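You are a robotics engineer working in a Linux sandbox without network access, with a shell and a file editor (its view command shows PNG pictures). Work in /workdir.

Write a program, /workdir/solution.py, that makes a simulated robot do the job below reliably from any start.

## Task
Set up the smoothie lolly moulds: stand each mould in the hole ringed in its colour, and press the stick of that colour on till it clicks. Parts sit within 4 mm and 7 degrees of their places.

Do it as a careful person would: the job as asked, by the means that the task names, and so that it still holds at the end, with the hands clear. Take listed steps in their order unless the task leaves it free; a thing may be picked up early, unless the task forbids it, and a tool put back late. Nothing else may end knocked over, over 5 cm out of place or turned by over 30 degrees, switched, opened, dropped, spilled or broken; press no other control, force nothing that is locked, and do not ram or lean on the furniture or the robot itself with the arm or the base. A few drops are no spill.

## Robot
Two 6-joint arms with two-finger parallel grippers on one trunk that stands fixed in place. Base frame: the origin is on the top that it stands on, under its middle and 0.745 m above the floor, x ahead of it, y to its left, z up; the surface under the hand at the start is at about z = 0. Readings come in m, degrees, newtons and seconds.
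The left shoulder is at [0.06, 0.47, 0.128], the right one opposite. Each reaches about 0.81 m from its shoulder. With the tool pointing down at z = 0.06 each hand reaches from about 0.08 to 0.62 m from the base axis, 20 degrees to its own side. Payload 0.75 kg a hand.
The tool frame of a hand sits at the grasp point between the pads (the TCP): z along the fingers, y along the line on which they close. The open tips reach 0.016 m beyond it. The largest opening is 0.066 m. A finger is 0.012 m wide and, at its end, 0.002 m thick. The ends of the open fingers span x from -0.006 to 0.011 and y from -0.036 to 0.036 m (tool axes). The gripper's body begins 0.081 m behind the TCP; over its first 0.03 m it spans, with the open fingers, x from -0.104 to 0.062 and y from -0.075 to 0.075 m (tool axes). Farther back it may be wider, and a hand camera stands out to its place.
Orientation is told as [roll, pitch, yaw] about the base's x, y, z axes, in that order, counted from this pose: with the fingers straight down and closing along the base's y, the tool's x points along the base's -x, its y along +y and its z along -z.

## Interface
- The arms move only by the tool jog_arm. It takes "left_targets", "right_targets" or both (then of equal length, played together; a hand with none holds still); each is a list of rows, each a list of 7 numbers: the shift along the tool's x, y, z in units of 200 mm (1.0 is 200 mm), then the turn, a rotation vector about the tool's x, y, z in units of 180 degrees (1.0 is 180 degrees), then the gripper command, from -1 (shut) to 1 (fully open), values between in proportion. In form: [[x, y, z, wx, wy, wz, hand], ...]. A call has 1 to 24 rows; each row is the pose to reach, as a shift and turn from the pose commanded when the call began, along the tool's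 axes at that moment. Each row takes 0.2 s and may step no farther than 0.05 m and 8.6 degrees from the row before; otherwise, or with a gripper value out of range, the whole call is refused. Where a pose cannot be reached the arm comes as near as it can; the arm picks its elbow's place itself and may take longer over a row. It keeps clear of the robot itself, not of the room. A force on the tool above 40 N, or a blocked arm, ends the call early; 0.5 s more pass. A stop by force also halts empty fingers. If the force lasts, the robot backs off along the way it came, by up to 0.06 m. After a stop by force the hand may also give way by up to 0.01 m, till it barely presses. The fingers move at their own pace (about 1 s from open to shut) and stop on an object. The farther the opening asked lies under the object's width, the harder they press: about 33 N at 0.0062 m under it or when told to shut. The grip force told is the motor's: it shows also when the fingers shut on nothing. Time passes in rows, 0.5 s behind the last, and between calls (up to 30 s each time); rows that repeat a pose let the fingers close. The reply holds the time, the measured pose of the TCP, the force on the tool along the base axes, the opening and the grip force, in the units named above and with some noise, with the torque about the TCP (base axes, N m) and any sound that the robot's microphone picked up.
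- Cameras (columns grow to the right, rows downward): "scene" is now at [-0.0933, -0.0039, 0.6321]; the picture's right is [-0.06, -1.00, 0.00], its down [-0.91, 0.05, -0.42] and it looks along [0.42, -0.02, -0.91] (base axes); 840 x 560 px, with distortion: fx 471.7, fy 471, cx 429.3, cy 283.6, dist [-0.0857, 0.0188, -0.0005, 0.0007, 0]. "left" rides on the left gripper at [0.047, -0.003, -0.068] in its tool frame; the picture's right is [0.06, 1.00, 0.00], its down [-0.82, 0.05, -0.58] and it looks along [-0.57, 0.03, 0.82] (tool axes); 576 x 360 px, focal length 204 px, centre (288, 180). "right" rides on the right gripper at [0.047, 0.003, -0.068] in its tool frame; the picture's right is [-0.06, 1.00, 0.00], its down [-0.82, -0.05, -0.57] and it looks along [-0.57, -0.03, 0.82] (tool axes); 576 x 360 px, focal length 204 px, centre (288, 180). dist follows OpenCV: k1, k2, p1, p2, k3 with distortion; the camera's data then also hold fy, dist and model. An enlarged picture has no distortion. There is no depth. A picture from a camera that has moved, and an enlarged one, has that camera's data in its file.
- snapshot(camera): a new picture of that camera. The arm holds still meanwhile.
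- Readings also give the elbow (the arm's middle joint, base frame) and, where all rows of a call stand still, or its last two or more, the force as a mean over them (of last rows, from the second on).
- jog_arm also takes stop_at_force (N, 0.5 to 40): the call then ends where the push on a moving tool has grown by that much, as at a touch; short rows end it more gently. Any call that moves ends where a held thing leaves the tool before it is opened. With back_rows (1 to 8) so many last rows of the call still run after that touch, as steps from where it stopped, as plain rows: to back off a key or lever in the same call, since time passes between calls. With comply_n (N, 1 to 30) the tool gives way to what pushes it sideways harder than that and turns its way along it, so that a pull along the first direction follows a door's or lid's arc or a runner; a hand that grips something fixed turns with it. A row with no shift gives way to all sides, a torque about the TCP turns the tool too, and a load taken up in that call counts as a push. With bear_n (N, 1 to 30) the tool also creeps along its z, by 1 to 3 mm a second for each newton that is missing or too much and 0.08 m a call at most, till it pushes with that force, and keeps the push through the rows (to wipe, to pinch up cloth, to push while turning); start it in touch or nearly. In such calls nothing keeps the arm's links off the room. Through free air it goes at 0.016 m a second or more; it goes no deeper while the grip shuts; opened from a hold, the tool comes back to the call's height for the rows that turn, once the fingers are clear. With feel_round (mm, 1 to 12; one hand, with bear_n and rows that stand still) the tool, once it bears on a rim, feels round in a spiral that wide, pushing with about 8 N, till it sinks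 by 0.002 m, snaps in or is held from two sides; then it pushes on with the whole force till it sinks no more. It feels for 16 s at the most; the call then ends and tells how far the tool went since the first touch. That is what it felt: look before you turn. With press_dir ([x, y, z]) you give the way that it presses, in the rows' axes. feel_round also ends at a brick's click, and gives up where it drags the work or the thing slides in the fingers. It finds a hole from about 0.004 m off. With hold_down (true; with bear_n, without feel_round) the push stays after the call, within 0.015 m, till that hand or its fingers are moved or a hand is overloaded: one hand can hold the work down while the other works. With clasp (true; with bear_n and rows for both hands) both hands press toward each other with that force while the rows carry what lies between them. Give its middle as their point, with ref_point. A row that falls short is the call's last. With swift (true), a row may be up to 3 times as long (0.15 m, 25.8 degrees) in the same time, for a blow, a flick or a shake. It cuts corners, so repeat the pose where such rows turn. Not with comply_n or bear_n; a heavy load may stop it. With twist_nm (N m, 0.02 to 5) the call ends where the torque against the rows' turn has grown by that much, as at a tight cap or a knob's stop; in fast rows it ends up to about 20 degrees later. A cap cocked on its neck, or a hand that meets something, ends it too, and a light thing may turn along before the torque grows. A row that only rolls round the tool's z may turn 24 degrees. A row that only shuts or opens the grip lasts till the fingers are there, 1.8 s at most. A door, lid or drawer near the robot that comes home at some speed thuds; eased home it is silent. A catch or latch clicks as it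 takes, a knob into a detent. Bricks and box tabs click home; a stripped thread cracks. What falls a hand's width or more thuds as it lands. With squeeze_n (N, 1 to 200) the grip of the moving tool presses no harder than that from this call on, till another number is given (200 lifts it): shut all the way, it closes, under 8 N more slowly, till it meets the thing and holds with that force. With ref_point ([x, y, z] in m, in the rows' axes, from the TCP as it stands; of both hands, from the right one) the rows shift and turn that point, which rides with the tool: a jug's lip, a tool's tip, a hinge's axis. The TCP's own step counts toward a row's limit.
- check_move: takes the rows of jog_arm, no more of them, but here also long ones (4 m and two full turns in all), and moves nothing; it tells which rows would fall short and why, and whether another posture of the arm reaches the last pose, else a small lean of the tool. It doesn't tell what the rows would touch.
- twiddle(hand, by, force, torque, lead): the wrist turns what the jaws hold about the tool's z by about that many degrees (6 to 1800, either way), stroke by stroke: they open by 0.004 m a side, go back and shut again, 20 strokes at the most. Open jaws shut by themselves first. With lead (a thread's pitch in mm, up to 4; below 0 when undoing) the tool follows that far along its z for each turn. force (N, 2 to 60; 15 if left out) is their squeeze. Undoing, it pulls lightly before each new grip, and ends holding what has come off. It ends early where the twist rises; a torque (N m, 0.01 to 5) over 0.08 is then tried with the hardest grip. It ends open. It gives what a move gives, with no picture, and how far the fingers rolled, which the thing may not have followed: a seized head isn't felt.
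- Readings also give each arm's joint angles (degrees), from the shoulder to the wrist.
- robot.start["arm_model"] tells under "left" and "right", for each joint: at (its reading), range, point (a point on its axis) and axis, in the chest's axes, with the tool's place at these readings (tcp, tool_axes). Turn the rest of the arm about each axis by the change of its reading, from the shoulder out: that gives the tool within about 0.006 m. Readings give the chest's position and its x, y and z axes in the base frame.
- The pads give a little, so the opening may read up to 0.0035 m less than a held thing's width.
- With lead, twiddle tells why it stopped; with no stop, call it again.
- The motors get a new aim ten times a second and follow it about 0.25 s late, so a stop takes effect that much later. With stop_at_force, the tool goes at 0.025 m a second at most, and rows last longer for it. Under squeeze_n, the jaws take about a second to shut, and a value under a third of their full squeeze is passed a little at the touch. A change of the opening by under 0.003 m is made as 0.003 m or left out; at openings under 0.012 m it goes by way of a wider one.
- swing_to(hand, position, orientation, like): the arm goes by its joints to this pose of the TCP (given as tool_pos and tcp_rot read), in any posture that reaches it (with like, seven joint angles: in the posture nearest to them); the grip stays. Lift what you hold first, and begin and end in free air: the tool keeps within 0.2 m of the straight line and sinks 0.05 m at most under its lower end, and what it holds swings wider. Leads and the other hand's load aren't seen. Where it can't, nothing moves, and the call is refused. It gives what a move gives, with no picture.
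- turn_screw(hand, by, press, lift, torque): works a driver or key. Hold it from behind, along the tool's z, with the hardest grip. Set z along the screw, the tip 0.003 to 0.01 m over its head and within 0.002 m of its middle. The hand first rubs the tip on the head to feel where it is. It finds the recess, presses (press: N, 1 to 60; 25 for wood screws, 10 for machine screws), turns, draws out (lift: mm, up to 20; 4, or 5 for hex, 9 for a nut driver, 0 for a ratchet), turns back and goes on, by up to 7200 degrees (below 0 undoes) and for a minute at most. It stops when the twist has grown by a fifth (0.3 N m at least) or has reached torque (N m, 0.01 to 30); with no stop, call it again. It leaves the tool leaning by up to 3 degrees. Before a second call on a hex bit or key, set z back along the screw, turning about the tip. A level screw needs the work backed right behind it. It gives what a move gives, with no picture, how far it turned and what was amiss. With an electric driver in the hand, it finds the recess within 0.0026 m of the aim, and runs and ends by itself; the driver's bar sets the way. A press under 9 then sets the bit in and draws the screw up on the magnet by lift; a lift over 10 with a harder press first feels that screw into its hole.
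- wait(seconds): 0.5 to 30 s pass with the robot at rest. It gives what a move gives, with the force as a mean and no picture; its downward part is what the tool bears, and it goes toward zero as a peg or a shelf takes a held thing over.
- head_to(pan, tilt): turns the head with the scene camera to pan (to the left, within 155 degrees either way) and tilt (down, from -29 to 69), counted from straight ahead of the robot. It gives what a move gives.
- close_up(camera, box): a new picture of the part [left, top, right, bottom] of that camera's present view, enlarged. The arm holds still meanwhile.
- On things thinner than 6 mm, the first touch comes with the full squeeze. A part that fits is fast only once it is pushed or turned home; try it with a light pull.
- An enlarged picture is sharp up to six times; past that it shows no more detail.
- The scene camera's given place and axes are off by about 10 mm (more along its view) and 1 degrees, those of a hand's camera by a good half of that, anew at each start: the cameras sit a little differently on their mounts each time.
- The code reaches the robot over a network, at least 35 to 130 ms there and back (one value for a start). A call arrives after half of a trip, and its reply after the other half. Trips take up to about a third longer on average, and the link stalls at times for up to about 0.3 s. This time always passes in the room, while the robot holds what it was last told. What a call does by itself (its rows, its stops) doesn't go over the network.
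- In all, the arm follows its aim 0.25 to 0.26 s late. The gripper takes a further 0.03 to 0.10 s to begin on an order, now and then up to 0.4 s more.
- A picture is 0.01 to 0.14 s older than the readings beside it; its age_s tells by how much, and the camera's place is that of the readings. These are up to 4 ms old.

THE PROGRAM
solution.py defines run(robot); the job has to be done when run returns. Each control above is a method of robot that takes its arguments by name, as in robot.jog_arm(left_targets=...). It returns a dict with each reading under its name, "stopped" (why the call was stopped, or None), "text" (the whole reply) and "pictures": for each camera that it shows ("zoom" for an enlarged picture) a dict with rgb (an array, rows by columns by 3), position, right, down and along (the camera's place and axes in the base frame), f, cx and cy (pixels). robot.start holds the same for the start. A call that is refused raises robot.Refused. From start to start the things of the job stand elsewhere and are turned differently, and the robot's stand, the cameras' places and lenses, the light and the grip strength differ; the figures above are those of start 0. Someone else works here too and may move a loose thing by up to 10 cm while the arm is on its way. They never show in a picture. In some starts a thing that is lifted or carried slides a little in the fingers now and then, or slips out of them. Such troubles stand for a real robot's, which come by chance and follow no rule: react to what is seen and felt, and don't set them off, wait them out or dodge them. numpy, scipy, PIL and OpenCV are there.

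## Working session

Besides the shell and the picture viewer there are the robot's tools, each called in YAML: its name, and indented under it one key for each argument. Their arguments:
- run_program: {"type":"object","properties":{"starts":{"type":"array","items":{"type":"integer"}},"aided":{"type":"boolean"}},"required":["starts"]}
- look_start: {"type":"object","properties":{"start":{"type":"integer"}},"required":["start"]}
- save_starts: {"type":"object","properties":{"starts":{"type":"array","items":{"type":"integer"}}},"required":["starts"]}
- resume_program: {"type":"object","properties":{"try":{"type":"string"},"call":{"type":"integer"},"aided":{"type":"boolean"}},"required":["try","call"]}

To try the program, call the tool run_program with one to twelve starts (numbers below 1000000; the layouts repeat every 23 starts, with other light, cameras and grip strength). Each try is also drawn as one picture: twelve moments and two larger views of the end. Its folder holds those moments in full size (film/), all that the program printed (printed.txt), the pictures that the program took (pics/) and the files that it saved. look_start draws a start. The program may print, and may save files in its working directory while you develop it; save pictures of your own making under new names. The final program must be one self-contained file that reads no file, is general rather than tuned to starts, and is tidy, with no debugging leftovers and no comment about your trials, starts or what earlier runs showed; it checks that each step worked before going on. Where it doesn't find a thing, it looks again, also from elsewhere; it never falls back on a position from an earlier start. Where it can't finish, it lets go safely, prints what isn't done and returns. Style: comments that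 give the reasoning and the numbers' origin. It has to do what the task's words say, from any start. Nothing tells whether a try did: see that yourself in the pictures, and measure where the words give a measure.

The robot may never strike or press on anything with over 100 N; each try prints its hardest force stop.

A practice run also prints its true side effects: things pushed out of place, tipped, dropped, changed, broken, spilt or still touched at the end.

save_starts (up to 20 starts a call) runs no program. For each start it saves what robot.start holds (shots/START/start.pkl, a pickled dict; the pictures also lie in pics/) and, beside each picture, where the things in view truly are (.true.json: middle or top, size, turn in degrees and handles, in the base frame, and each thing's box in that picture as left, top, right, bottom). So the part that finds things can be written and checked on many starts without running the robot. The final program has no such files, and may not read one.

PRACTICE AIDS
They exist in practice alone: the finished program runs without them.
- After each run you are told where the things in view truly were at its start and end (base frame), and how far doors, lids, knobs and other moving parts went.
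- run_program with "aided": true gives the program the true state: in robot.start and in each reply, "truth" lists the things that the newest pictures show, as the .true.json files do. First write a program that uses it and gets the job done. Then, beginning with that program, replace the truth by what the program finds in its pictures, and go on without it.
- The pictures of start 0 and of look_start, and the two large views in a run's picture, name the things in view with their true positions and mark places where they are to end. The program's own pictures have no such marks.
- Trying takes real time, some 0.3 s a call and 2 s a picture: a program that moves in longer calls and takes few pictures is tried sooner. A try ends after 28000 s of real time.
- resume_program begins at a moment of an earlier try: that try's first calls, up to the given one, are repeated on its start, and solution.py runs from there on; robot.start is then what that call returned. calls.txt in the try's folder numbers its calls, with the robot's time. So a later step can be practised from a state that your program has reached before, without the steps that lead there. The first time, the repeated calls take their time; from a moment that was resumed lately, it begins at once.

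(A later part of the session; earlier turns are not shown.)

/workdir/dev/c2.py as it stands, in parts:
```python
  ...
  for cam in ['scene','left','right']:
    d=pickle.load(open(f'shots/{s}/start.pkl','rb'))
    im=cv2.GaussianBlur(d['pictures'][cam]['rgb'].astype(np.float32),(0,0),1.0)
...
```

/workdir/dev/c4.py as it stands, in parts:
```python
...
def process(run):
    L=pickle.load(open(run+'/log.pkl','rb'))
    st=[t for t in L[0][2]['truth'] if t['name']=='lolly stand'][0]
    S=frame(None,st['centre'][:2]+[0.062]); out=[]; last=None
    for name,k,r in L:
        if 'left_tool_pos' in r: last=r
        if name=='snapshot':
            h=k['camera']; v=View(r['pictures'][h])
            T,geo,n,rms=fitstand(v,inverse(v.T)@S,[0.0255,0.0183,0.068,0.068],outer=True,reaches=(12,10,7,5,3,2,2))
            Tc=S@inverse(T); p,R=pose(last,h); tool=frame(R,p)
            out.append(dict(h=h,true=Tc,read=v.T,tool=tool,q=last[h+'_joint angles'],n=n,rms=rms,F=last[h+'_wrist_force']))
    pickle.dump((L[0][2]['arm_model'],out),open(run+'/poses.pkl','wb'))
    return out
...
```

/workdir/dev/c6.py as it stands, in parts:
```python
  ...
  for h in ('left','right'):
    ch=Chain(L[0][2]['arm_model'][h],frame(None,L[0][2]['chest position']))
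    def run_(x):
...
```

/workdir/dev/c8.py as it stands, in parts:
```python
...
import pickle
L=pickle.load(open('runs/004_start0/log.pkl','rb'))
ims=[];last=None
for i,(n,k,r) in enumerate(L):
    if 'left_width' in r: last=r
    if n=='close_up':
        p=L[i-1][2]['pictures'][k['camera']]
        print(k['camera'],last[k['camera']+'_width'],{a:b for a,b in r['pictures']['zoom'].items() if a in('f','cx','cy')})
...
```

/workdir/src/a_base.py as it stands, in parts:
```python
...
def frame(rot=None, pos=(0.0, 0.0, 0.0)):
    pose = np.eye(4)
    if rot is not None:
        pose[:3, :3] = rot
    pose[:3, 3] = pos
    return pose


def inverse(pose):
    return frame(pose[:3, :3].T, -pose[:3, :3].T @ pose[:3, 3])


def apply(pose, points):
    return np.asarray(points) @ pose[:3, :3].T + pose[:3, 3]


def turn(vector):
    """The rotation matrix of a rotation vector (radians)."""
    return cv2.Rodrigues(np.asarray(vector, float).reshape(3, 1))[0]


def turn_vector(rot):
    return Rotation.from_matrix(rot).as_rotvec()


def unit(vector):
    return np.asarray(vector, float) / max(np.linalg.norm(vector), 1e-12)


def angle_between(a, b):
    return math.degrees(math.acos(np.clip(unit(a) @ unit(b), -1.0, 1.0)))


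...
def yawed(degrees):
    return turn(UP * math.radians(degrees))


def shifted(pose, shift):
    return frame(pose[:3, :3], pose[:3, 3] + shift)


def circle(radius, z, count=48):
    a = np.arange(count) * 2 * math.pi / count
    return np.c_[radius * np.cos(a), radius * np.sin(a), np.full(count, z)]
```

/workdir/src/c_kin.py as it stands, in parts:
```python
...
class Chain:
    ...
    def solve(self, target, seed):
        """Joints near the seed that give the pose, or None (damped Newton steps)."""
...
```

View /workdir/dev/t.png

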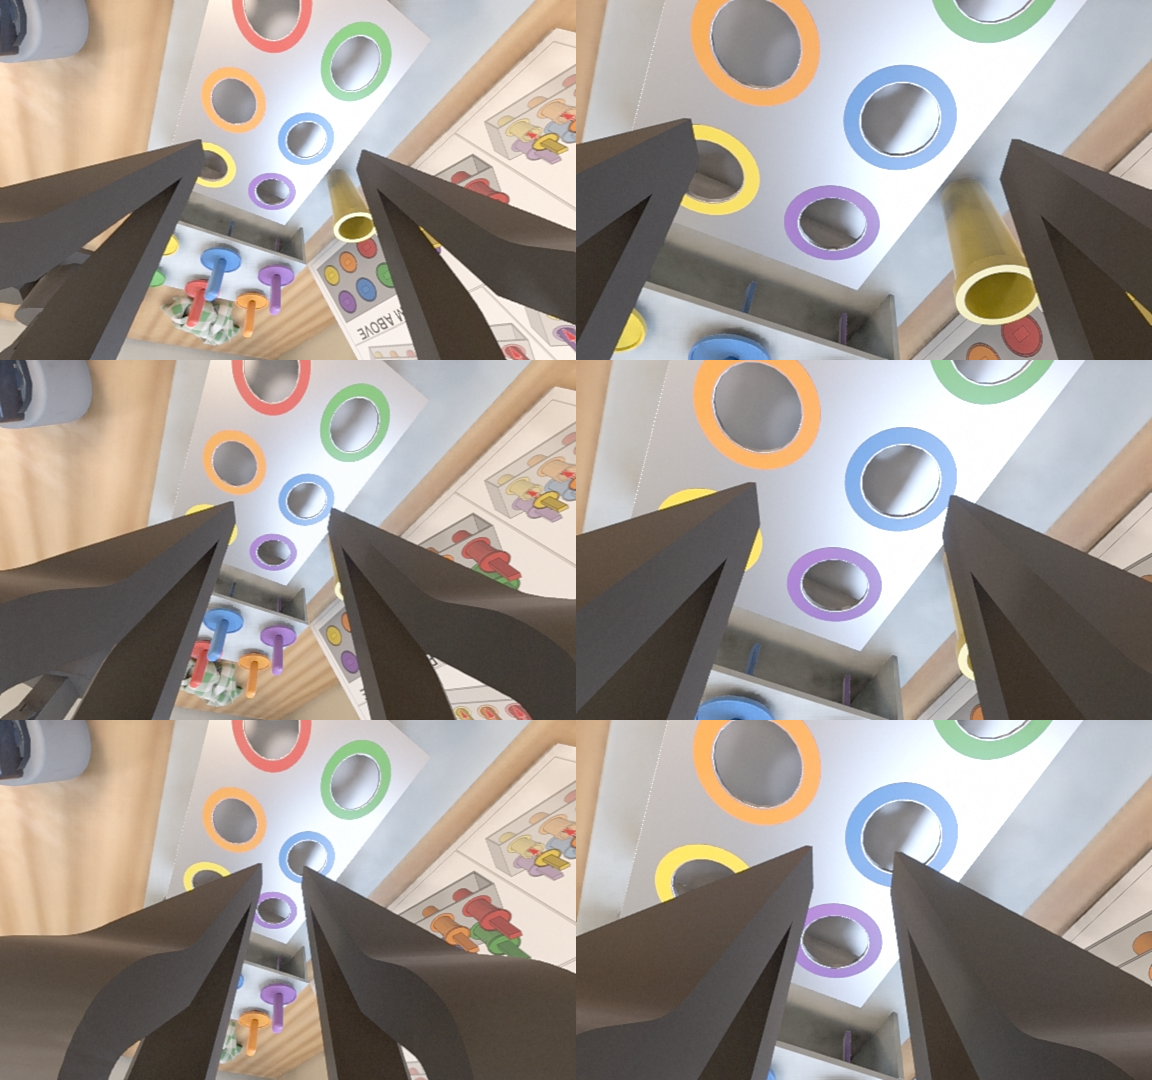

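```bash
cd /workdir; cat > src/d_vision.py <<'E'


# --------------------------------------------------------------------------
# Seeing: a thing's known outline is laid over a picture and moved until it
# lies on the colour edges. That gives its pose without any depth picture.
# --------------------------------------------------------------------------

# Each plastic lies on one ray in the plane of log colour ratios, whatever the
# shading. Per colour: the ray's angle, how sharply it is told from its
# neighbours, and the chroma at which it counts not at all and in full. Orange
# shares its ray with wood and differs by chroma alone.
PLASTICS = {
    "purple": (305, 0.8, 0.05, 0.30),
    "blue": (236, 1.2, 0.12, 0.45),
    "green": (142, 0.8, 0.05, 0.35),
    "yellow": (84, 3.0, 0.20, 0.75),
    "orange": (64, 3.0, 0.45, 1.00),
    "red": (33, 2.0, 0.15, 0.65),
}
COLOURS = list(PLASTICS)  # the order in which the leaflet lists them


def likeness(rgb, tint):
    """How much each pixel looks like a plastic colour, "dark" or "paper", 0 to 1."""
    if tint == "dark":
        return np.clip((120 - rgb.max(axis=-1)) / 70, 0, 1)
    log = np.log(rgb + 8)
    a = (log[..., 0] - log[..., 1]) * 0.7071
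    b = (log[..., 0] + log[..., 1] - 2 * log[..., 2]) * 0.4082
    if tint == "paper":
        return np.clip((0.55 - np.hypot(a, b)) / 0.3, 0, 1) * np.clip((log[..., 1] - 4.0) * 2, 0, 1)
    angle, sharp, none, full = PLASTICS[tint]
    cos, sin = math.cos(math.radians(angle)), math.sin(math.radians(angle))
    along, across = a * cos + b * sin, np.abs(b * cos - a * sin)
    chroma = along - sharp * np.maximum(across - 0.07 * along, 0)
    return np.clip((chroma - none) / (full - none), 0, 1)


class View:
    """A picture with its lens and the pose of its camera."""

    def __init__(self, picture):
        self.rgb = cv2.GaussianBlur(picture["rgb"].astype(np.float32), (0, 0), 0.8)
        self.height, self.width = self.rgb.shape[:2]
        self.focal = np.array([picture["f"], picture.get("fy", picture["f"])])
        # cx, cy count from the picture's corner, array indices from a pixel's middle.
        self.centre = np.array([picture["cx"], picture["cy"]]) - 0.5
        self.dist = picture.get("dist")
        u, _, v = np.linalg.svd(np.array([picture["right"], picture["down"], picture["along"]]).T)
        self.told = frame(u @ v, picture["position"])
        self.pose = self.told
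        self.blinds = []  # convex polygons of the picture that the fingers cover
        self.maps = {}

    def project(self, points):
        local = (points - self.pose[:3, 3]) @ self.pose[:3, :3]
        flat = local[..., :2] / np.maximum(local[..., 2:], 0.004)
        if self.dist is not None:
            k1, k2, p1, p2, k3 = self.dist
            x, y = np.moveaxis(np.clip(flat, -2, 2), -1, 0)
            r = x * x + y * y
            gain = 1 + r * (k1 + r * (k2 + r * k3))
            flat = np.stack([x * gain + 2 * p1 * x * y + p2 * (r + 2 * x * x),
                             y * gain + 2 * p2 * x * y + p1 * (r + 2 * y * y)], -1)
        return flat * self.focal + self.centre

    def point_at(self, pixel, height):
        """Where the ray through a pixel meets the level plane at that height."""
        flat = (np.asarray(pixel, float) - self.centre) / self.focal
        if self.dist is not None:
            flat = cv2.undistortPoints(flat.reshape(1, 1, 2), np.eye(3), np.array(self.dist))[0, 0]
        ray = self.pose[:3, :3] @ np.r_[flat, 1.0]
        return self.pose[:3, 3] + ray * (height - self.pose[2, 3]) / min(ray[2], -0.05)

    def shows(self, pixels):
        seen = ((pixels > 3) & (pixels < [self.width - 4, self.height - 4])).all(axis=-1)
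        for blind in self.blinds:
            seen &= ~within(blind, pixels, 4.0)
        return seen

    def map(self, tint):
        if tint not in self.maps:
            self.maps[tint] = cv2.GaussianBlur(likeness(self.rgb, tint), (0, 0), 1.0)
        return self.maps[tint]

    def sample(self, tint, pixels):
        index = np.rint(pixels).astype(int)
        return self.map(tint)[np.clip(index[..., 1], 0, self.height - 1),
                              np.clip(index[..., 0], 0, self.width - 1)]


def hull_of(pixels):
    return cv2.convexHull(pixels.astype(np.float32), returnPoints=False).ravel()


def sides_of(polygon):
    """Lengths and outward normals of a convex polygon's sides."""
    sides = np.roll(polygon, -1, axis=0) - polygon
    lengths = np.maximum(np.linalg.norm(sides, axis=1), 1e-9)
    return lengths, np.c_[sides[:, 1], -sides[:, 0]] / lengths[:, None]


def within(polygon, pixels, margin=0.0):
    normals = sides_of(polygon)[1]
    return (pixels @ normals.T - (polygon * normals).sum(axis=1)).max(axis=-1) < margin


class Edge:
    """Points on one edge of a thing, with normals in the picture that point out of its tint.

    A shade edge has the tint on both sides and is darker where the normals point.
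    """

    def __init__(self, points, normals, tint, shade=False):
        self.points, self.normals, self.tint, self.shade = points, normals, tint, shade

    def only(self, keep):
        return Edge(self.points[keep], self.normals[keep], self.tint, self.shade)


def rim_of(view, points, spacing):
    """Evenly spaced points round the outline of a convex piece, their normals, the outline."""
    pixels = view.project(points)
    order = hull_of(pixels)
    points, polygon = points[order], pixels[order]
    lengths, normals = sides_of(polygon)
    ends = np.cumsum(lengths)
    count = int(np.clip(ends[-1] / spacing, 8, 200))
    along = (np.arange(count) + 0.5) * ends[-1] / count
    side = np.searchsorted(ends, along)
    rest = ((ends[side] - along) / lengths[side])[:, None]
    return points[side] * rest + np.roll(points, -1, axis=0)[side] * (1 - rest), normals[side], polygon


def silhouette(view, pose, pieces, tint, spacing=3.0):
    """The outer edge of a thing that is made of convex pieces."""
    rims = [rim_of(view, apply(pose, piece), spacing) for piece in pieces]
    all_points, all_normals = [], []
    for i, (points, normals, _) in enumerate(rims):
        beside = view.project(points) + 2 * normals
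        keep = np.ones(len(points), bool)
        for j, other in enumerate(rims):
            if j != i:
                keep &= ~within(other[2], beside)
        all_points.append(points[keep])
        all_normals.append(normals[keep])
    return Edge(np.vstack(all_points), np.vstack(all_normals), tint)


def find_edge(view, edge, pixels, reach):
    """Along each normal: how far off the picture's edge lies, and how clear it is (0 to 1)."""
    steps = np.arange(-reach - 4, reach + 4.01, 0.5)
    grid = (pixels[:, None] + edge.normals[:, None] * steps[:, None]).astype(np.float32)
    rgb = cv2.remap(view.rgb, grid[..., 0], grid[..., 1], cv2.INTER_LINEAR, borderMode=cv2.BORDER_REPLICATE)
    slope = np.zeros(rgb.shape[:2])
    slope[:, 1:-1] = np.linalg.norm(rgb[:, 2:] - rgb[:, :-2], axis=2)
    like = cv2.blur(likeness(rgb, edge.tint), (3, 1))
    inner, outer = np.roll(like, 4, axis=1), np.roll(like, -4, axis=1)
    if edge.shade:
        light = np.log(rgb.sum(axis=2) + 20)
        drop = (np.roll(light, 4, axis=1) - np.roll(light, -4, axis=1)) / 0.3 * np.minimum(inner, outer + 0.3)
    else:
        drop = (inner - outer) / 0.4
    peak = (slope >= np.roll(slope, 1, axis=1)) & (slope > np.roll(slope, -1, axis=1)) & (np.abs(steps) <= reach)
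    clear = peak * slope / (slope + 4) * np.clip(drop, 0, 1)
    best = np.clip(np.argmax(clear * np.exp(-0.5 * (steps / reach) ** 2), axis=1), 1, len(steps) - 2)
    row = np.arange(len(best))
    a, b, c = slope[row, best - 1], slope[row, best], slope[row, best + 1]
    offset = steps[best] + 0.25 * np.clip((a - c) / np.minimum(a - 2 * b + c, -1e-3), -1, 1)
    return offset, clear[row, best]


def visible_edges(view, thing, pose, others=()):
    """The thing's edges at that pose, without what is off the picture or behind others."""
    edges = [edge.only(view.shows(view.project(edge.points))) for edge in thing.edges(view, pose)]
    edges = [edge for edge in edges if len(edge.points)]
    if others and edges:
        points = np.vstack([edge.points for edge in edges])
        towards = view.pose[:3, 3] - points
        length = np.linalg.norm(towards, axis=1, keepdims=True)
        # Things are at most 0.13 m tall, so only the last 0.16 m of a ray can be blocked.
        rays = points[:, None] + (towards * np.minimum(1, 0.16 / length))[:, None] * np.linspace(0.03, 1, 36)[:, None]
        free = room(rays.reshape(-1, 3), others, 0.002).reshape(len(points), -1).min(axis=1) > 0.0015
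        parts = np.split(free, np.cumsum([len(edge.points) for edge in edges])[:-1])
        edges = [edge.only(part) for edge, part in zip(edges, parts) if part.any()]
    return edges


def slide_onto(view, thing, pose, others, reach):
    """Shifts the thing across the picture to where its outline has the best contrast."""
    grid = np.linspace(-reach, reach, 2 * int(min(reach / 1.5, 16)) + 1)
    shifts = np.stack(np.meshgrid(grid, grid), -1).reshape(-1, 1, 2)
    total, count = np.zeros(len(shifts)), 0
    for edge in visible_edges(view, thing, pose, others):
        if not edge.shade:
            pixels, out = view.project(edge.points[::2]) + shifts, edge.normals[::2] * max(2.5, reach / 12)
            total += (view.sample(edge.tint, pixels - out) - view.sample(edge.tint, pixels + out)).sum(axis=1)
            count += len(out)
    best = np.argmax(total * (1 - 0.1 * (shifts[:, 0] ** 2).sum(axis=1) / reach ** 2))
    depth = (pose[:3, 3] - view.pose[:3, 3]) @ view.pose[:3, 2]
    return shifted(pose, view.pose[:3, :2] @ (shifts[best, 0] / view.focal) * depth), total[best] / max(count, 20)


class Fit:
    """A fitted pose, the share of the outline that lay on an edge, and how many points did."""

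    def __init__(self, pose, quality, count, information):
        self.pose, self.quality, self.count, self.information = pose, quality, count, information

    def good(self, quality=0.5, count=30):
        return self.quality >= quality and self.count >= count


def fit(views, thing, prior, spread, others=(), start=None, reaches=(9, 6, 4, 3, 2, 2)):
    """Robust least squares of the outline on the pictures' edges.

    spread says how far the thing may be from the prior pose: tilt and yaw in
    degrees, level shift and height in metres. An edge point counts as good to
    1.5 pixels only, as neighbours share their errors.
    """
    tilt, yaw, level, height = spread
    stiffness = 1 / np.r_[np.radians([tilt, tilt, yaw]), level, level, height] ** 2
    pose = prior if start is None else start
    for reach in reaches:
        rows, offsets, weights = [np.zeros((0, 6))], [np.zeros(0)], [np.zeros(0)]
        for view in views:
            for edge in visible_edges(view, thing, pose, others):
                pixels = view.project(edge.points)
                offset, weight = find_edge(view, edge, pixels, reach)
                moved = view.project(edge.points + 1e-5 * np.eye(3)[:, None])
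                gradient = (((moved - pixels) * edge.normals).sum(axis=2) / 1e-5).T
                rows.append(np.c_[np.cross(edge.points - pose[:3, 3], gradient), gradient])
                offsets.append(offset)
                weights.append(weight)
        rows, offsets, weights = np.vstack(rows), np.concatenate(offsets), np.concatenate(weights)
        drift = np.r_[turn_vector(pose[:3, :3] @ prior[:3, :3].T), pose[:3, 3] - prior[:3, 3]]
        step = np.zeros(6)
        for scale in (0.6, 0.4, 0.25, 0.25):
            weight = weights / (1 + ((offsets - rows @ step) / (scale * reach)) ** 2) ** 2 / 1.5 ** 2
            information = rows.T @ (rows * weight[:, None])
            step = np.linalg.solve(information + np.diag(stiffness), rows.T @ (weight * offsets) - stiffness * drift)
        pose = frame(turn(step[:3]) @ pose[:3, :3], pose[:3, 3] + step[3:])
    count = int(((weights > 0.25) & (np.abs(offsets - rows @ step) < 1.2)).sum())
    return Fit(pose, count / max(len(weights), 1), count, information)
E
cat > src/b_things.py <<'E'


# --------------------------------------------------------------------------
# The things of the job. Sizes are in metres, measured in enlarged pictures.
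# --------------------------------------------------------------------------

BOARD_TOP = 0.012
STAND_TOP = 0.062
STAND_HALF = (0.070, 0.106)
HOLE_PITCH = 0.068
RING_RADIUS = 0.0255

MOULD_LENGTH = 0.086
COLLAR_RADIUS, COLLAR_HEIGHT = 0.021, 0.009
NECK_RADIUS, FOOT_RADIUS, MOUTH_RADIUS = 0.0195, 0.0145, 0.017

TRAY_RADIUS, TRAY_HEIGHT = 0.0245, 0.005
HANDLE_HALF, HANDLE_TOP = (0.006, 0.009), 0.045
PLUG_RADIUS, PLUG_DEPTH = 0.0165, 0.006
BLADE_HALF, BLADE_DEPTH = (0.0015, 0.006), 0.054
RACK_TOP = 0.077


def box_distance(points, centre, half):
    beyond = np.abs(points - centre) - half
    return np.linalg.norm(np.maximum(beyond, 0), axis=1) + np.minimum(beyond.max(axis=1), 0)


def cone_distance(points, low, high, low_radius, high_radius):
    z = points[:, 2]
    radial = np.hypot(points[:, 0], points[:, 1]) - np.interp(z, (low, high), (low_radius, high_radius))
    axial = np.maximum(low - z, z - high)
    return np.hypot(np.maximum(radial, 0), np.maximum(axial, 0)) + np.minimum(np.maximum(radial, axial), 0)


def room(points, things, enough=0.03):
    """Each point's distance to the nearest of the things, up to what is enough."""
    distance = np.full(len(points), enough)
    for thing in things:
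        local = (points - thing.pose[:3, 3]) @ thing.pose[:3, :3]
        near = ((local > thing.bounds[0] - enough) & (local < thing.bounds[1] + enough)).all(axis=1)
        if near.any():
            distance[near] = np.minimum(distance[near], thing.distance(local[near]))
    return distance


def rounded_bar(half, low, high, radius):
    """Corner points of a bar along z whose long edges and top are rounded."""
    points = []
    for z, shrink in ((low, 0), (high - radius, 0), (high - 0.3 * radius, 0.3 * radius), (high, radius)):
        arc = circle(radius - shrink, z, 16)
        side = np.sign(circle(1, 0, 16) + circle(1, 0, 16)[np.r_[1:16, 0]])
        points.append(arc + side * [half[0] - radius, half[1] - radius, 0])
    return np.vstack(points)


class Block:
    """A plain box that the hands keep clear of."""

    def __init__(self, pose, low, high):
        self.pose, self.bounds = pose, np.array([low, high])

    def distance(self, local):
        return box_distance(local, self.bounds.mean(axis=0), (self.bounds[1] - self.bounds[0]) / 2)


class Stand(Block):
    """Origin in the middle of the top plate, y along the rows of holes."""

    def __init__(self, pose, holes):
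        super().__init__(pose, (-STAND_HALF[0], -STAND_HALF[1], BOARD_TOP - STAND_TOP), STAND_HALF + (0,))
        self.holes = holes

    def edges(self, view, pose):
        return [silhouette(view, pose, [circle(RING_RADIUS, 0) + hole], colour, 4.0)
                for colour, hole in self.holes.items()]


class Mould:
    """Origin in the middle of the mouth, z out of the mouth."""

    kind = "mould"

    def __init__(self, colour, pose=None):
        self.colour, self.pose = colour, pose
        self.bounds = np.array([[-COLLAR_RADIUS, -COLLAR_RADIUS, -MOULD_LENGTH], [COLLAR_RADIUS, COLLAR_RADIUS, 0]])
        self.pieces = [np.vstack([circle(COLLAR_RADIUS, 0), circle(COLLAR_RADIUS, -COLLAR_HEIGHT)]),
                       np.vstack([circle(NECK_RADIUS, -COLLAR_HEIGHT), circle(FOOT_RADIUS, -MOULD_LENGTH)])]

    def distance(self, local):
        return cone_distance(local, -MOULD_LENGTH, -COLLAR_HEIGHT + 0.009, FOOT_RADIUS, COLLAR_RADIUS + 0.0005)

    def edges(self, view, pose):
        edges = [silhouette(view, pose, self.pieces, self.colour)]
        if angle_between(view.pose[:3, 3] - pose[:3, 3], pose[:3, 2]) < 72:
            points, normals, _ = rim_of(view, apply(pose, circle(MOUTH_RADIUS, 0)), 3.0)
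            edges.append(Edge(points, -normals, self.colour, shade=True))
        return edges


class Stick:
    """Origin under the middle of the drip tray, z along the handle, x across its broad faces."""

    kind = "stick"

    def __init__(self, colour, pose=None):
        self.colour, self.pose = colour, pose
        self.bounds = np.array([[-TRAY_RADIUS, -TRAY_RADIUS, -BLADE_DEPTH], [TRAY_RADIUS, TRAY_RADIUS, HANDLE_TOP]])
        self.pieces = [np.vstack([circle(TRAY_RADIUS, 0), circle(TRAY_RADIUS, TRAY_HEIGHT)]),
                       rounded_bar(HANDLE_HALF, TRAY_HEIGHT, HANDLE_TOP, 0.003),
                       np.vstack([circle(PLUG_RADIUS, 0, 24), circle(PLUG_RADIUS, -PLUG_DEPTH, 24)]),
                       rounded_bar(BLADE_HALF, PLUG_DEPTH, BLADE_DEPTH, 0.001) * [1, 1, -1]]

    def distance(self, local):
        return np.minimum.reduce([
            cone_distance(local, 0, TRAY_HEIGHT, TRAY_RADIUS, TRAY_RADIUS),
            box_distance(local, (0, 0, HANDLE_TOP / 2), HANDLE_HALF + (HANDLE_TOP / 2,)),
            box_distance(local, (0, 0, -BLADE_DEPTH / 2), BLADE_HALF + (BLADE_DEPTH / 2,))])

    def edges(self, view, pose):
        return [silhouette(view, pose, self.pieces, self.colour)]
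E
cat > dev/load.py <<'E'
import glob,pickle,json,sys,time
def _load(g,upto='z'):
    for f in sorted(glob.glob('/workdir/src/*.py')):
        if f.split('/')[-1][0]<=upto: exec(compile(open(f).read(),f,'exec'),g)
_load(globals())
np.set_printoptions(suppress=True,linewidth=170,precision=2)
def rpose(r,h): return frame(Rotation.from_euler('xyz',r[h+'_tcp_rot'],degrees=True).as_matrix()@np.diag([-1.,1,-1]),r[h+'_tool_pos'])
def draw(view,items,scale=1,others=()):
    im=cv2.resize(np.clip(view.rgb,0,255).astype(np.uint8)[:,:,::-1],None,fx=scale,fy=scale,interpolation=cv2.INTER_CUBIC).copy()
    for thing,pose in items:
        for e in visible_edges(view,thing,pose,[o for o in others if o is not thing]):
            px=view.project(e.points); off,w=find_edge(view,e,px,2)
            for p,o,ww in zip(px,off,w):
                c=(255,255,255) if ww>0.25 and abs(o)<1.2 else (0,0,0) if e.tint!='dark' else (0,0,255)
                cv2.circle(im,tuple(np.rint(((p+.5)*scale-.5)*8).astype(int).tolist()),6,c,-1,cv2.LINE_AA,3)
    for b in view.blinds: cv2.polylines(im,[np.clip((b+.5)*scale,-1e5,1e5).astype(np.int32)],True,(255,255,0),1)
    return im
E
cat > dev/c9.py <<'E'
from load import *
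from scipy.optimize import least_squares
class Fing:
    def __init__(s,g,w): s.g=g; s.w=w
    def lines(s):
        xa,xb,zt,ex,ey,dx,dy,th=s.g; out=[]
        for sg in (1,-1):
            A=np.array([xa,s.w/2,zt]);A1=A+[0,th,0];B=np.array([xb,s.w/2,zt]); m=[1,sg,1]
            for a,b,n in ((A1+np.array([ex,ey,-1])*0.002,A1+np.array([ex,ey,-1])*0.028,24),(A*.85+B*.15,A*.15+B*.85,8),(B+np.array([dx,dy,-1])*0.002,B+np.array([dx,dy,-1])*0.04,24)):
                out.append(np.linspace(a,b,n)*m)
        return out
    def edges(s,view,pose):
        P=[];N=[]
        for i,l in enumerate(s.lines()):
            p=apply(pose,l); u=view.project(p); d=unit(u[-1]-u[0]); n=np.array([d[1],-d[0]])*(1 if i%3==0 else -1)*(1 if i<3 else -1)
            P.append(p);N.append(np.tile(n,(len(p),1)))
        return [Edge(np.vstack(P),np.vstack(N),'dark')]
V=[]
for s in range(40):
    d=pickle.load(open(f'shots/{s}/start.pkl','rb'))
    for h in ('left','right'):
        v=View(d['pictures'][h]); v.pose=inverse(rpose(d,h))@v.told; V.append([v,d[h+'_width'],len(V)])
L=pickle.load(open('runs/004_start0/log.pkl','rb'))
for n,k,r in L:
    if 'left_width' in r: last=r
    if n=='close_up':
        h=k['camera']; v=View(r['pictures']['zoom']); v.pose=inverse(rpose(last,h))@v.told; V.append([v,last[h+'_width'],int(h=='right')])
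g=np.array([0.008,-0.004,0.016,0.15,0.45,-0.15,0,0.002])
poses=[None]*len(V)
for it in range(3):
    obs=[]
    for i,(v,w,k) in enumerate(V):
        F=Fing(g,w)
        best=max((slide_onto(v,F,frame(None,[0,0,z]),(),24*v.focal[0]/204) for z in np.arange(-.014,.0141,.004)),key=lambda x:x[1])
        f=fit([v],F,np.eye(4),(0.5,0.5,0.006,0.006),start=best[0],reaches=(14,9,6,4,3,2)); poses[i]=f
        e=F.edges(v,f.pose)[0]; px=v.project(e.points); off,wt=find_edge(v,e,px,6)
        obs.append((px+e.normals*off[:,None],e.normals,wt))
    def res(x):
        gg=x[:8]*[1e-3,1e-3,1e-3,.1,.1,.1,.1,1e-3]; R=[]
        for (v,w,k),(q,n,wt) in zip(V,obs):
            c=x[8+6*k:14+6*k]; T=frame(turn(np.radians(c[:3])),c[3:]*1e-3)
            R.append(((v.project(apply(T,np.vstack(Fing(gg,w).lines())))-q)*n).sum(1)*wt)
        c=x[8:].reshape(-1,6)
        return np.r_[np.concatenate(R),(c/[.6,.6,.6,5,5,5]).ravel()*.5,(x[7]-2)*3]
    x0=np.r_[g/[1e-3,1e-3,1e-3,.1,.1,.1,.1,1e-3],np.ravel([np.r_[np.degrees(turn_vector(f.pose[:3,:3])),f.pose[:3,3]*1e3] for f in poses[:80]])]
    sp=np.zeros((len(res(x0)),len(x0)),bool); sp[:,:8]=1
    for i,(v,w,k) in enumerate(V): sp[i*112:(i+1)*112,8+6*k:14+6*k]=1
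    sp[len(V)*112:-1,8:]=np.eye(480)
    r=least_squares(res,x0,jac_sparsity=sp,loss='soft_l1',f_scale=0.5,max_nfev=30)
    g=r.x[:8]*[1e-3,1e-3,1e-3,.1,.1,.1,.1,1e-3]; c=r.x[8:].reshape(-1,6)
    print(r.x[:8],'mean',c.mean(0),'sd',c.std(0),'q',np.percentile([f.quality for f in poses],[0,10,50]))
print(c[:2],np.abs(c).max(0))
E
time python3 dev/c9.py
```

```text
[ 6.87 -2.95 17.01  1.99  4.45 -3.23  0.81  2.12] mean [ 0.03  0.03  0.04  0.93 -0.61 -0.59] sd [0.33 0.42 0.34 5.09 3.57 6.46] q [0.27 0.53 0.76]
[ 7.11 -2.7  16.73  2.07  4.2  -3.53  0.96  2.03] mean [ 0.01  0.03  0.03  0.71 -0.6  -0.31] sd [0.39 0.31 0.34 5.14 3.59 6.45] q [0.43 0.94 0.98]
[ 7.32 -2.49 16.48  2.05  4.24 -3.56  0.97  2.02] mean [ 0.01  0.03  0.04  0.51 -0.59 -0.07] sd [0.4  0.31 0.35 5.15 3.59 6.47] q [0.46 0.95 0.98]
[[ 0.09  0.48  0.38  3.09 -2.51 -7.51]
 [-0.25 -0.04 -0.03  9.94 -5.04 -3.13]] [ 1.04  0.89  1.04 13.63  9.52 17.28]
real	0m18.344s
user	0m25.511s
sys	0m0.515s
```

```bash
cd /workdir; cat > dev/geo.py <<'E'
import load
from load import *
from scipy.optimize import least_squares
from scipy.spatial import cKDTree
HOLES={n:np.array([i*.034,j*.068,0]) for n,i,j in [('green',1,1),('blue',1,0),('purple',1,-1),('red',-1,1),('orange',-1,0),('yellow',-1,-1)]}
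def calib(cls,groups,setp,x0,iters=3,reach=4):
    """groups: list of [colour, views, pose, spread, others]"""
    x=np.array(x0,float); pri=[g[2] for g in groups]
    for it in range(iters):
        setp(x); obs=[]
        for g,p0 in zip(groups,pri):
            th=cls(g[0]); f=fit(g[1],th,p0,g[3],g[4],start=g[2]); g[2]=f.pose; o=[]
            for v in g[1]:
                for e in visible_edges(v,th,g[2],g[4]):
                    px=v.project(e.points); off,w=find_edge(v,e,px,reach); k=w>0.3
                    if k.any(): o.append((v,e.shade,(px+e.normals*off[:,None])[k],w[k]))
            obs.append(o)
        print('quality',[round(fit(g[1],cls(g[0]),p0,g[3],g[4],start=g[2],reaches=(2,)).quality,2) for g,p0 in zip(groups,pri)])
        n=len(x)
        def res(y):
            setp(y[:n]); R=[]
            for k,(g,o,p0) in enumerate(zip(groups,obs,pri)):
                c=y[n+6*k:n+6*k+6]; P=frame(turn(np.radians(c[:3]))@g[2][:3,:3],g[2][:3,3]+c[3:]*1e-3); th=cls(g[0])
                for v,sh,q,w in o:
                    E=[e for e in th.edges(v,P) if e.shade==sh]
                    if not E: R.append(w*0); continue
                    px=v.project(E[0].points); i=cKDTree(px).query(q)[1]; R.append(((q-px[i])*E[0].normals[i]).sum(1)*w)
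                s=g[3]; R.append(np.r_[np.degrees(turn_vector(P[:3,:3]@p0[:3,:3].T)),P[:3,3]-p0[:3,3]]/[s[0],s[0],s[1],s[2],s[2],s[3]]*1.5)
            return np.r_[np.concatenate(R),(y[:n]-x0)*0.1]
        def jac(y):
            r0=res(y); return np.array([(res(y+0.1*e)-r0)/0.1 for e in np.eye(len(y))]).T
        r=least_squares(res,np.r_[x,np.zeros(6*len(groups))],jac=jac,loss='cauchy',f_scale=0.6,max_nfev=5)
        x=r.x[:n]; print(x)
    setp(x); return x
def views004():
    am,out=pickle.load(open('runs/004_start0/poses.pkl','rb')); L=pickle.load(open('runs/004_start0/log.pkl','rb')); V=[]
    for o,r in zip(out,[r for n,k,r in L if n=='snapshot']):
        v=View(r['pictures'][o['h']]); v.pose=o['true']
        v.blinds=[np.array(b,float)[hull_of(np.array(b,float))] for b in ([[230,125],[230,170],[140,360],[-50,360],[-50,190]],[[355,125],[350,170],[430,360],[620,360],[620,220]])]
        if o['n']>200: V.append(v)
    return V[:27]+V[42:66],L[0][2]['truth']
E
cat > dev/c10.py <<'E'
from geo import *
V,truth=views004(); T={t['name']:t for t in truth}
st=Stand(frame(None,[.226,.02,.062]),HOLES)
def setp(x):
    load.COLLAR_RADIUS,load.COLLAR_HEIGHT,load.NECK_RADIUS,load.FOOT_RADIUS,load.MOUTH_RADIUS,load.MOULD_LENGTH=x*1e-3
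G=[[c,V[::2],frame(None,T[c+' lolly mould']['centre'][:2]+[0.098]),(.3,1,.002,.001),[st]] for c in ('yellow','red','blue')]
calib(Mould,G,setp,[21,9,19.5,14.5,17,86]); print([g[2][:3,3]*1000 for g in G])
def setp(x):
    x=x*1e-3; load.TRAY_RADIUS,load.TRAY_HEIGHT,load.HANDLE_TOP=x[:3]; load.HANDLE_HALF=tuple(x[3:5])
rack=Block(np.eye(4),(.13,-.28,0),(.36,-.115,.075))
G=[[c,V[27::2],frame(yawed(T[c+' lolly stick']['yaw']+90),T[c+' lolly stick']['centre'][:2]+[0.079]),(.3,2,.002,.002),[rack]] for c in ('yellow','purple','blue')]
calib(Stick,G,setp,[24.5,5,50,6,9]); print([g[2][:3,3]*1000 for g in G],[np.degrees(turn_vector(g[2][:3,:3])) for g in G])
E
time python3 dev/c10.py
```

```text
quality [0.44, 0.84, 0.69]
[21.1   9.04 19.57 13.05 16.99 86.77]
quality [0.47, 0.88, 0.7]
[21.12  9.03 19.5  12.53 17.   87.54]
quality [0.48, 0.89, 0.73]
[21.12  9.03 19.5  12.53 17.   87.54]
[array([340.2 , -21.87,  98.05]), array([281.18, 194.46,  98.24]), array([198.87, 234.28,  98.06])]
quality [0.7, 0.64, 0.47]
[24.16  4.29 47.46  5.08 10.36]
quality [0.87, 0.72, 0.55]
[24.09  4.06 46.8   4.7   9.43]
quality [0.85, 0.76, 0.62]
[24.16  2.53 43.97  5.53  8.08]
[array([ 170.9 , -157.87,   80.31]), array([ 321.53, -155.99,   81.88]), array([ 246.2 , -156.48,   81.88])] [array([0.02, 0.02, 3.89]), array([-0.01, -0.01, 12.91]), array([ -0.02,   0.02, -10.3 ])]
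real	0m14.524s
user	0m16.064s
sys	0m0.204s
```

```bash
cd /workdir; cat > dev/c11.py <<'E'
from geo import *
L=pickle.load(open('runs/003_start2/log.pkl','rb'))
pics=[list(r['pictures'].values())[0] for n,r in L if r.get('pictures')]
st=Stand(frame(None,[.226,.02,.062]),HOLES)
V=[View(p) for p in pics]
def loc(v):
    p=slide_onto(v,st,st.pose,(),50)[0]; f=fit([v],st,st.pose,(5,5,.03,.03),start=p,reaches=(20,14,9,6,4,3,2,2)); print(f.quality,f.count,f.pose[:3,3]); return st.pose@inverse(f.pose)
E=loc(V[2])
for v in V[:4]: v.pose=E@v.told
E=loc(V[10])
for v in V[10:12]: v.pose=E@v.told
def setp(x):
    load.COLLAR_RADIUS,load.COLLAR_HEIGHT,load.NECK_RADIUS,load.FOOT_RADIUS,load.MOUTH_RADIUS,load.MOULD_LENGTH=x*1e-3
G=[['blue',[V[3]],frame(None,[.168,.2,.098]),(.3,1,.004,.001),[]],['yellow',[V[3]],frame(None,[.246,.2,.098]),(.3,1,.004,.001),[]]]
for g in G: g[2]=slide_onto(V[3],Mould(g[0]),g[2],(),20)[0]
calib(Mould,G,setp,[21,9,19.5,13,17,86],reach=6);print([g[2][:3,3]*1000 for g in G])
a=draw(V[3],[(Mould(g[0]),g[2]) for g in G])
def setp(x):
    x=x*1e-3; load.TRAY_RADIUS,load.TRAY_HEIGHT,load.HANDLE_TOP=x[:3]; load.HANDLE_HALF=tuple(x[3:5])
T={t['name']:t for t in L[0][1]['truth']}
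import json
T={t['name']:t for t in json.load(open('shots/2/pics/000_scene.true.json'))['things']}
rack=Block(np.eye(4),(.13,-.28,0),(.36,-.115,.075))
G=[[c,vs,frame(yawed(T[c+' lolly stick']['yaw']+90),T[c+' lolly stick']['centre'][:2]+[0.081]),(.3,1,.004,.003),[rack]] for c,vs in (('yellow',[V[0]]),('green',[V[0]]),('purple',[V[1]]),('orange',[V[1]]),('blue',[V[1]]),('red',[V[1]]),('green',[V[11]]))]
load.PLUG_RADIUS=0.005;load.BLADE_DEPTH=0.008
calib(Stick,G,setp,[24.5,4,47,6,9],reach=6); print([g[2][:3,3]*1000 for g in G])
b=draw(V[1],[(Stick(g[0]),g[2]) for g in G[2:6]],others=[rack])
cv2.imwrite('dev/t.png',np.hstack([a[:460,540:],b[130:,150:600][:460].copy() if 0 else b[104:564,150:600]]))
E
time python3 dev/c11.py; python3 -c "
import cv2; i=cv2.imread('/workdir/dev/t.png'); cv2.imwrite('/workdir/dev/t.png',cv2.resize(i,None,fx=1.6,fy=1.6,interpolation=cv2.INTER_CUBIC))"
```

```text
0.8265895953757225 572 [0.23 0.02 0.07]
0.6875 143 [0.23 0.03 0.07]
quality [0.7, 0.64]
[21.21  7.61 19.49 12.83 17.25 84.09]
quality [0.69, 0.68]
[21.21  6.83 18.66 13.39 17.16 84.95]
quality [0.69, 0.7]
[21.17  7.06 18.78 13.03 17.13 87.76]
[array([168.03, 199.91,  97.98]), array([245.58, 199.74,  98.56])]
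quality [0.44, 0.78, 0.7, 0.25, 0.73, 0.42, 0.88]
[24.33  2.54 45.48  5.38  8.53]
quality [0.67, 0.71, 0.7, 0.62, 0.67, 0.72, 0.85]
[24.49  2.77 44.98  5.2   8.34]
quality [0.93, 0.97, 0.94, 0.54, 0.95, 0.97, 0.93]
[24.45  3.24 44.94  5.28  8.35]
[array([ 170.98, -154.94,   84.22]), array([ 171.25, -235.1 ,   83.68]), array([ 321.1 , -154.93,   83.84]), array([ 321.99, -235.47,   82.45]), array([ 246.33, -155.06,   83.59]), array([ 246.48, -235.17,   83.32]), array([ 171.15, -234.96,   83.63])]
real	0m5.505s
user	0m6.233s
sys	0m0.076s
```

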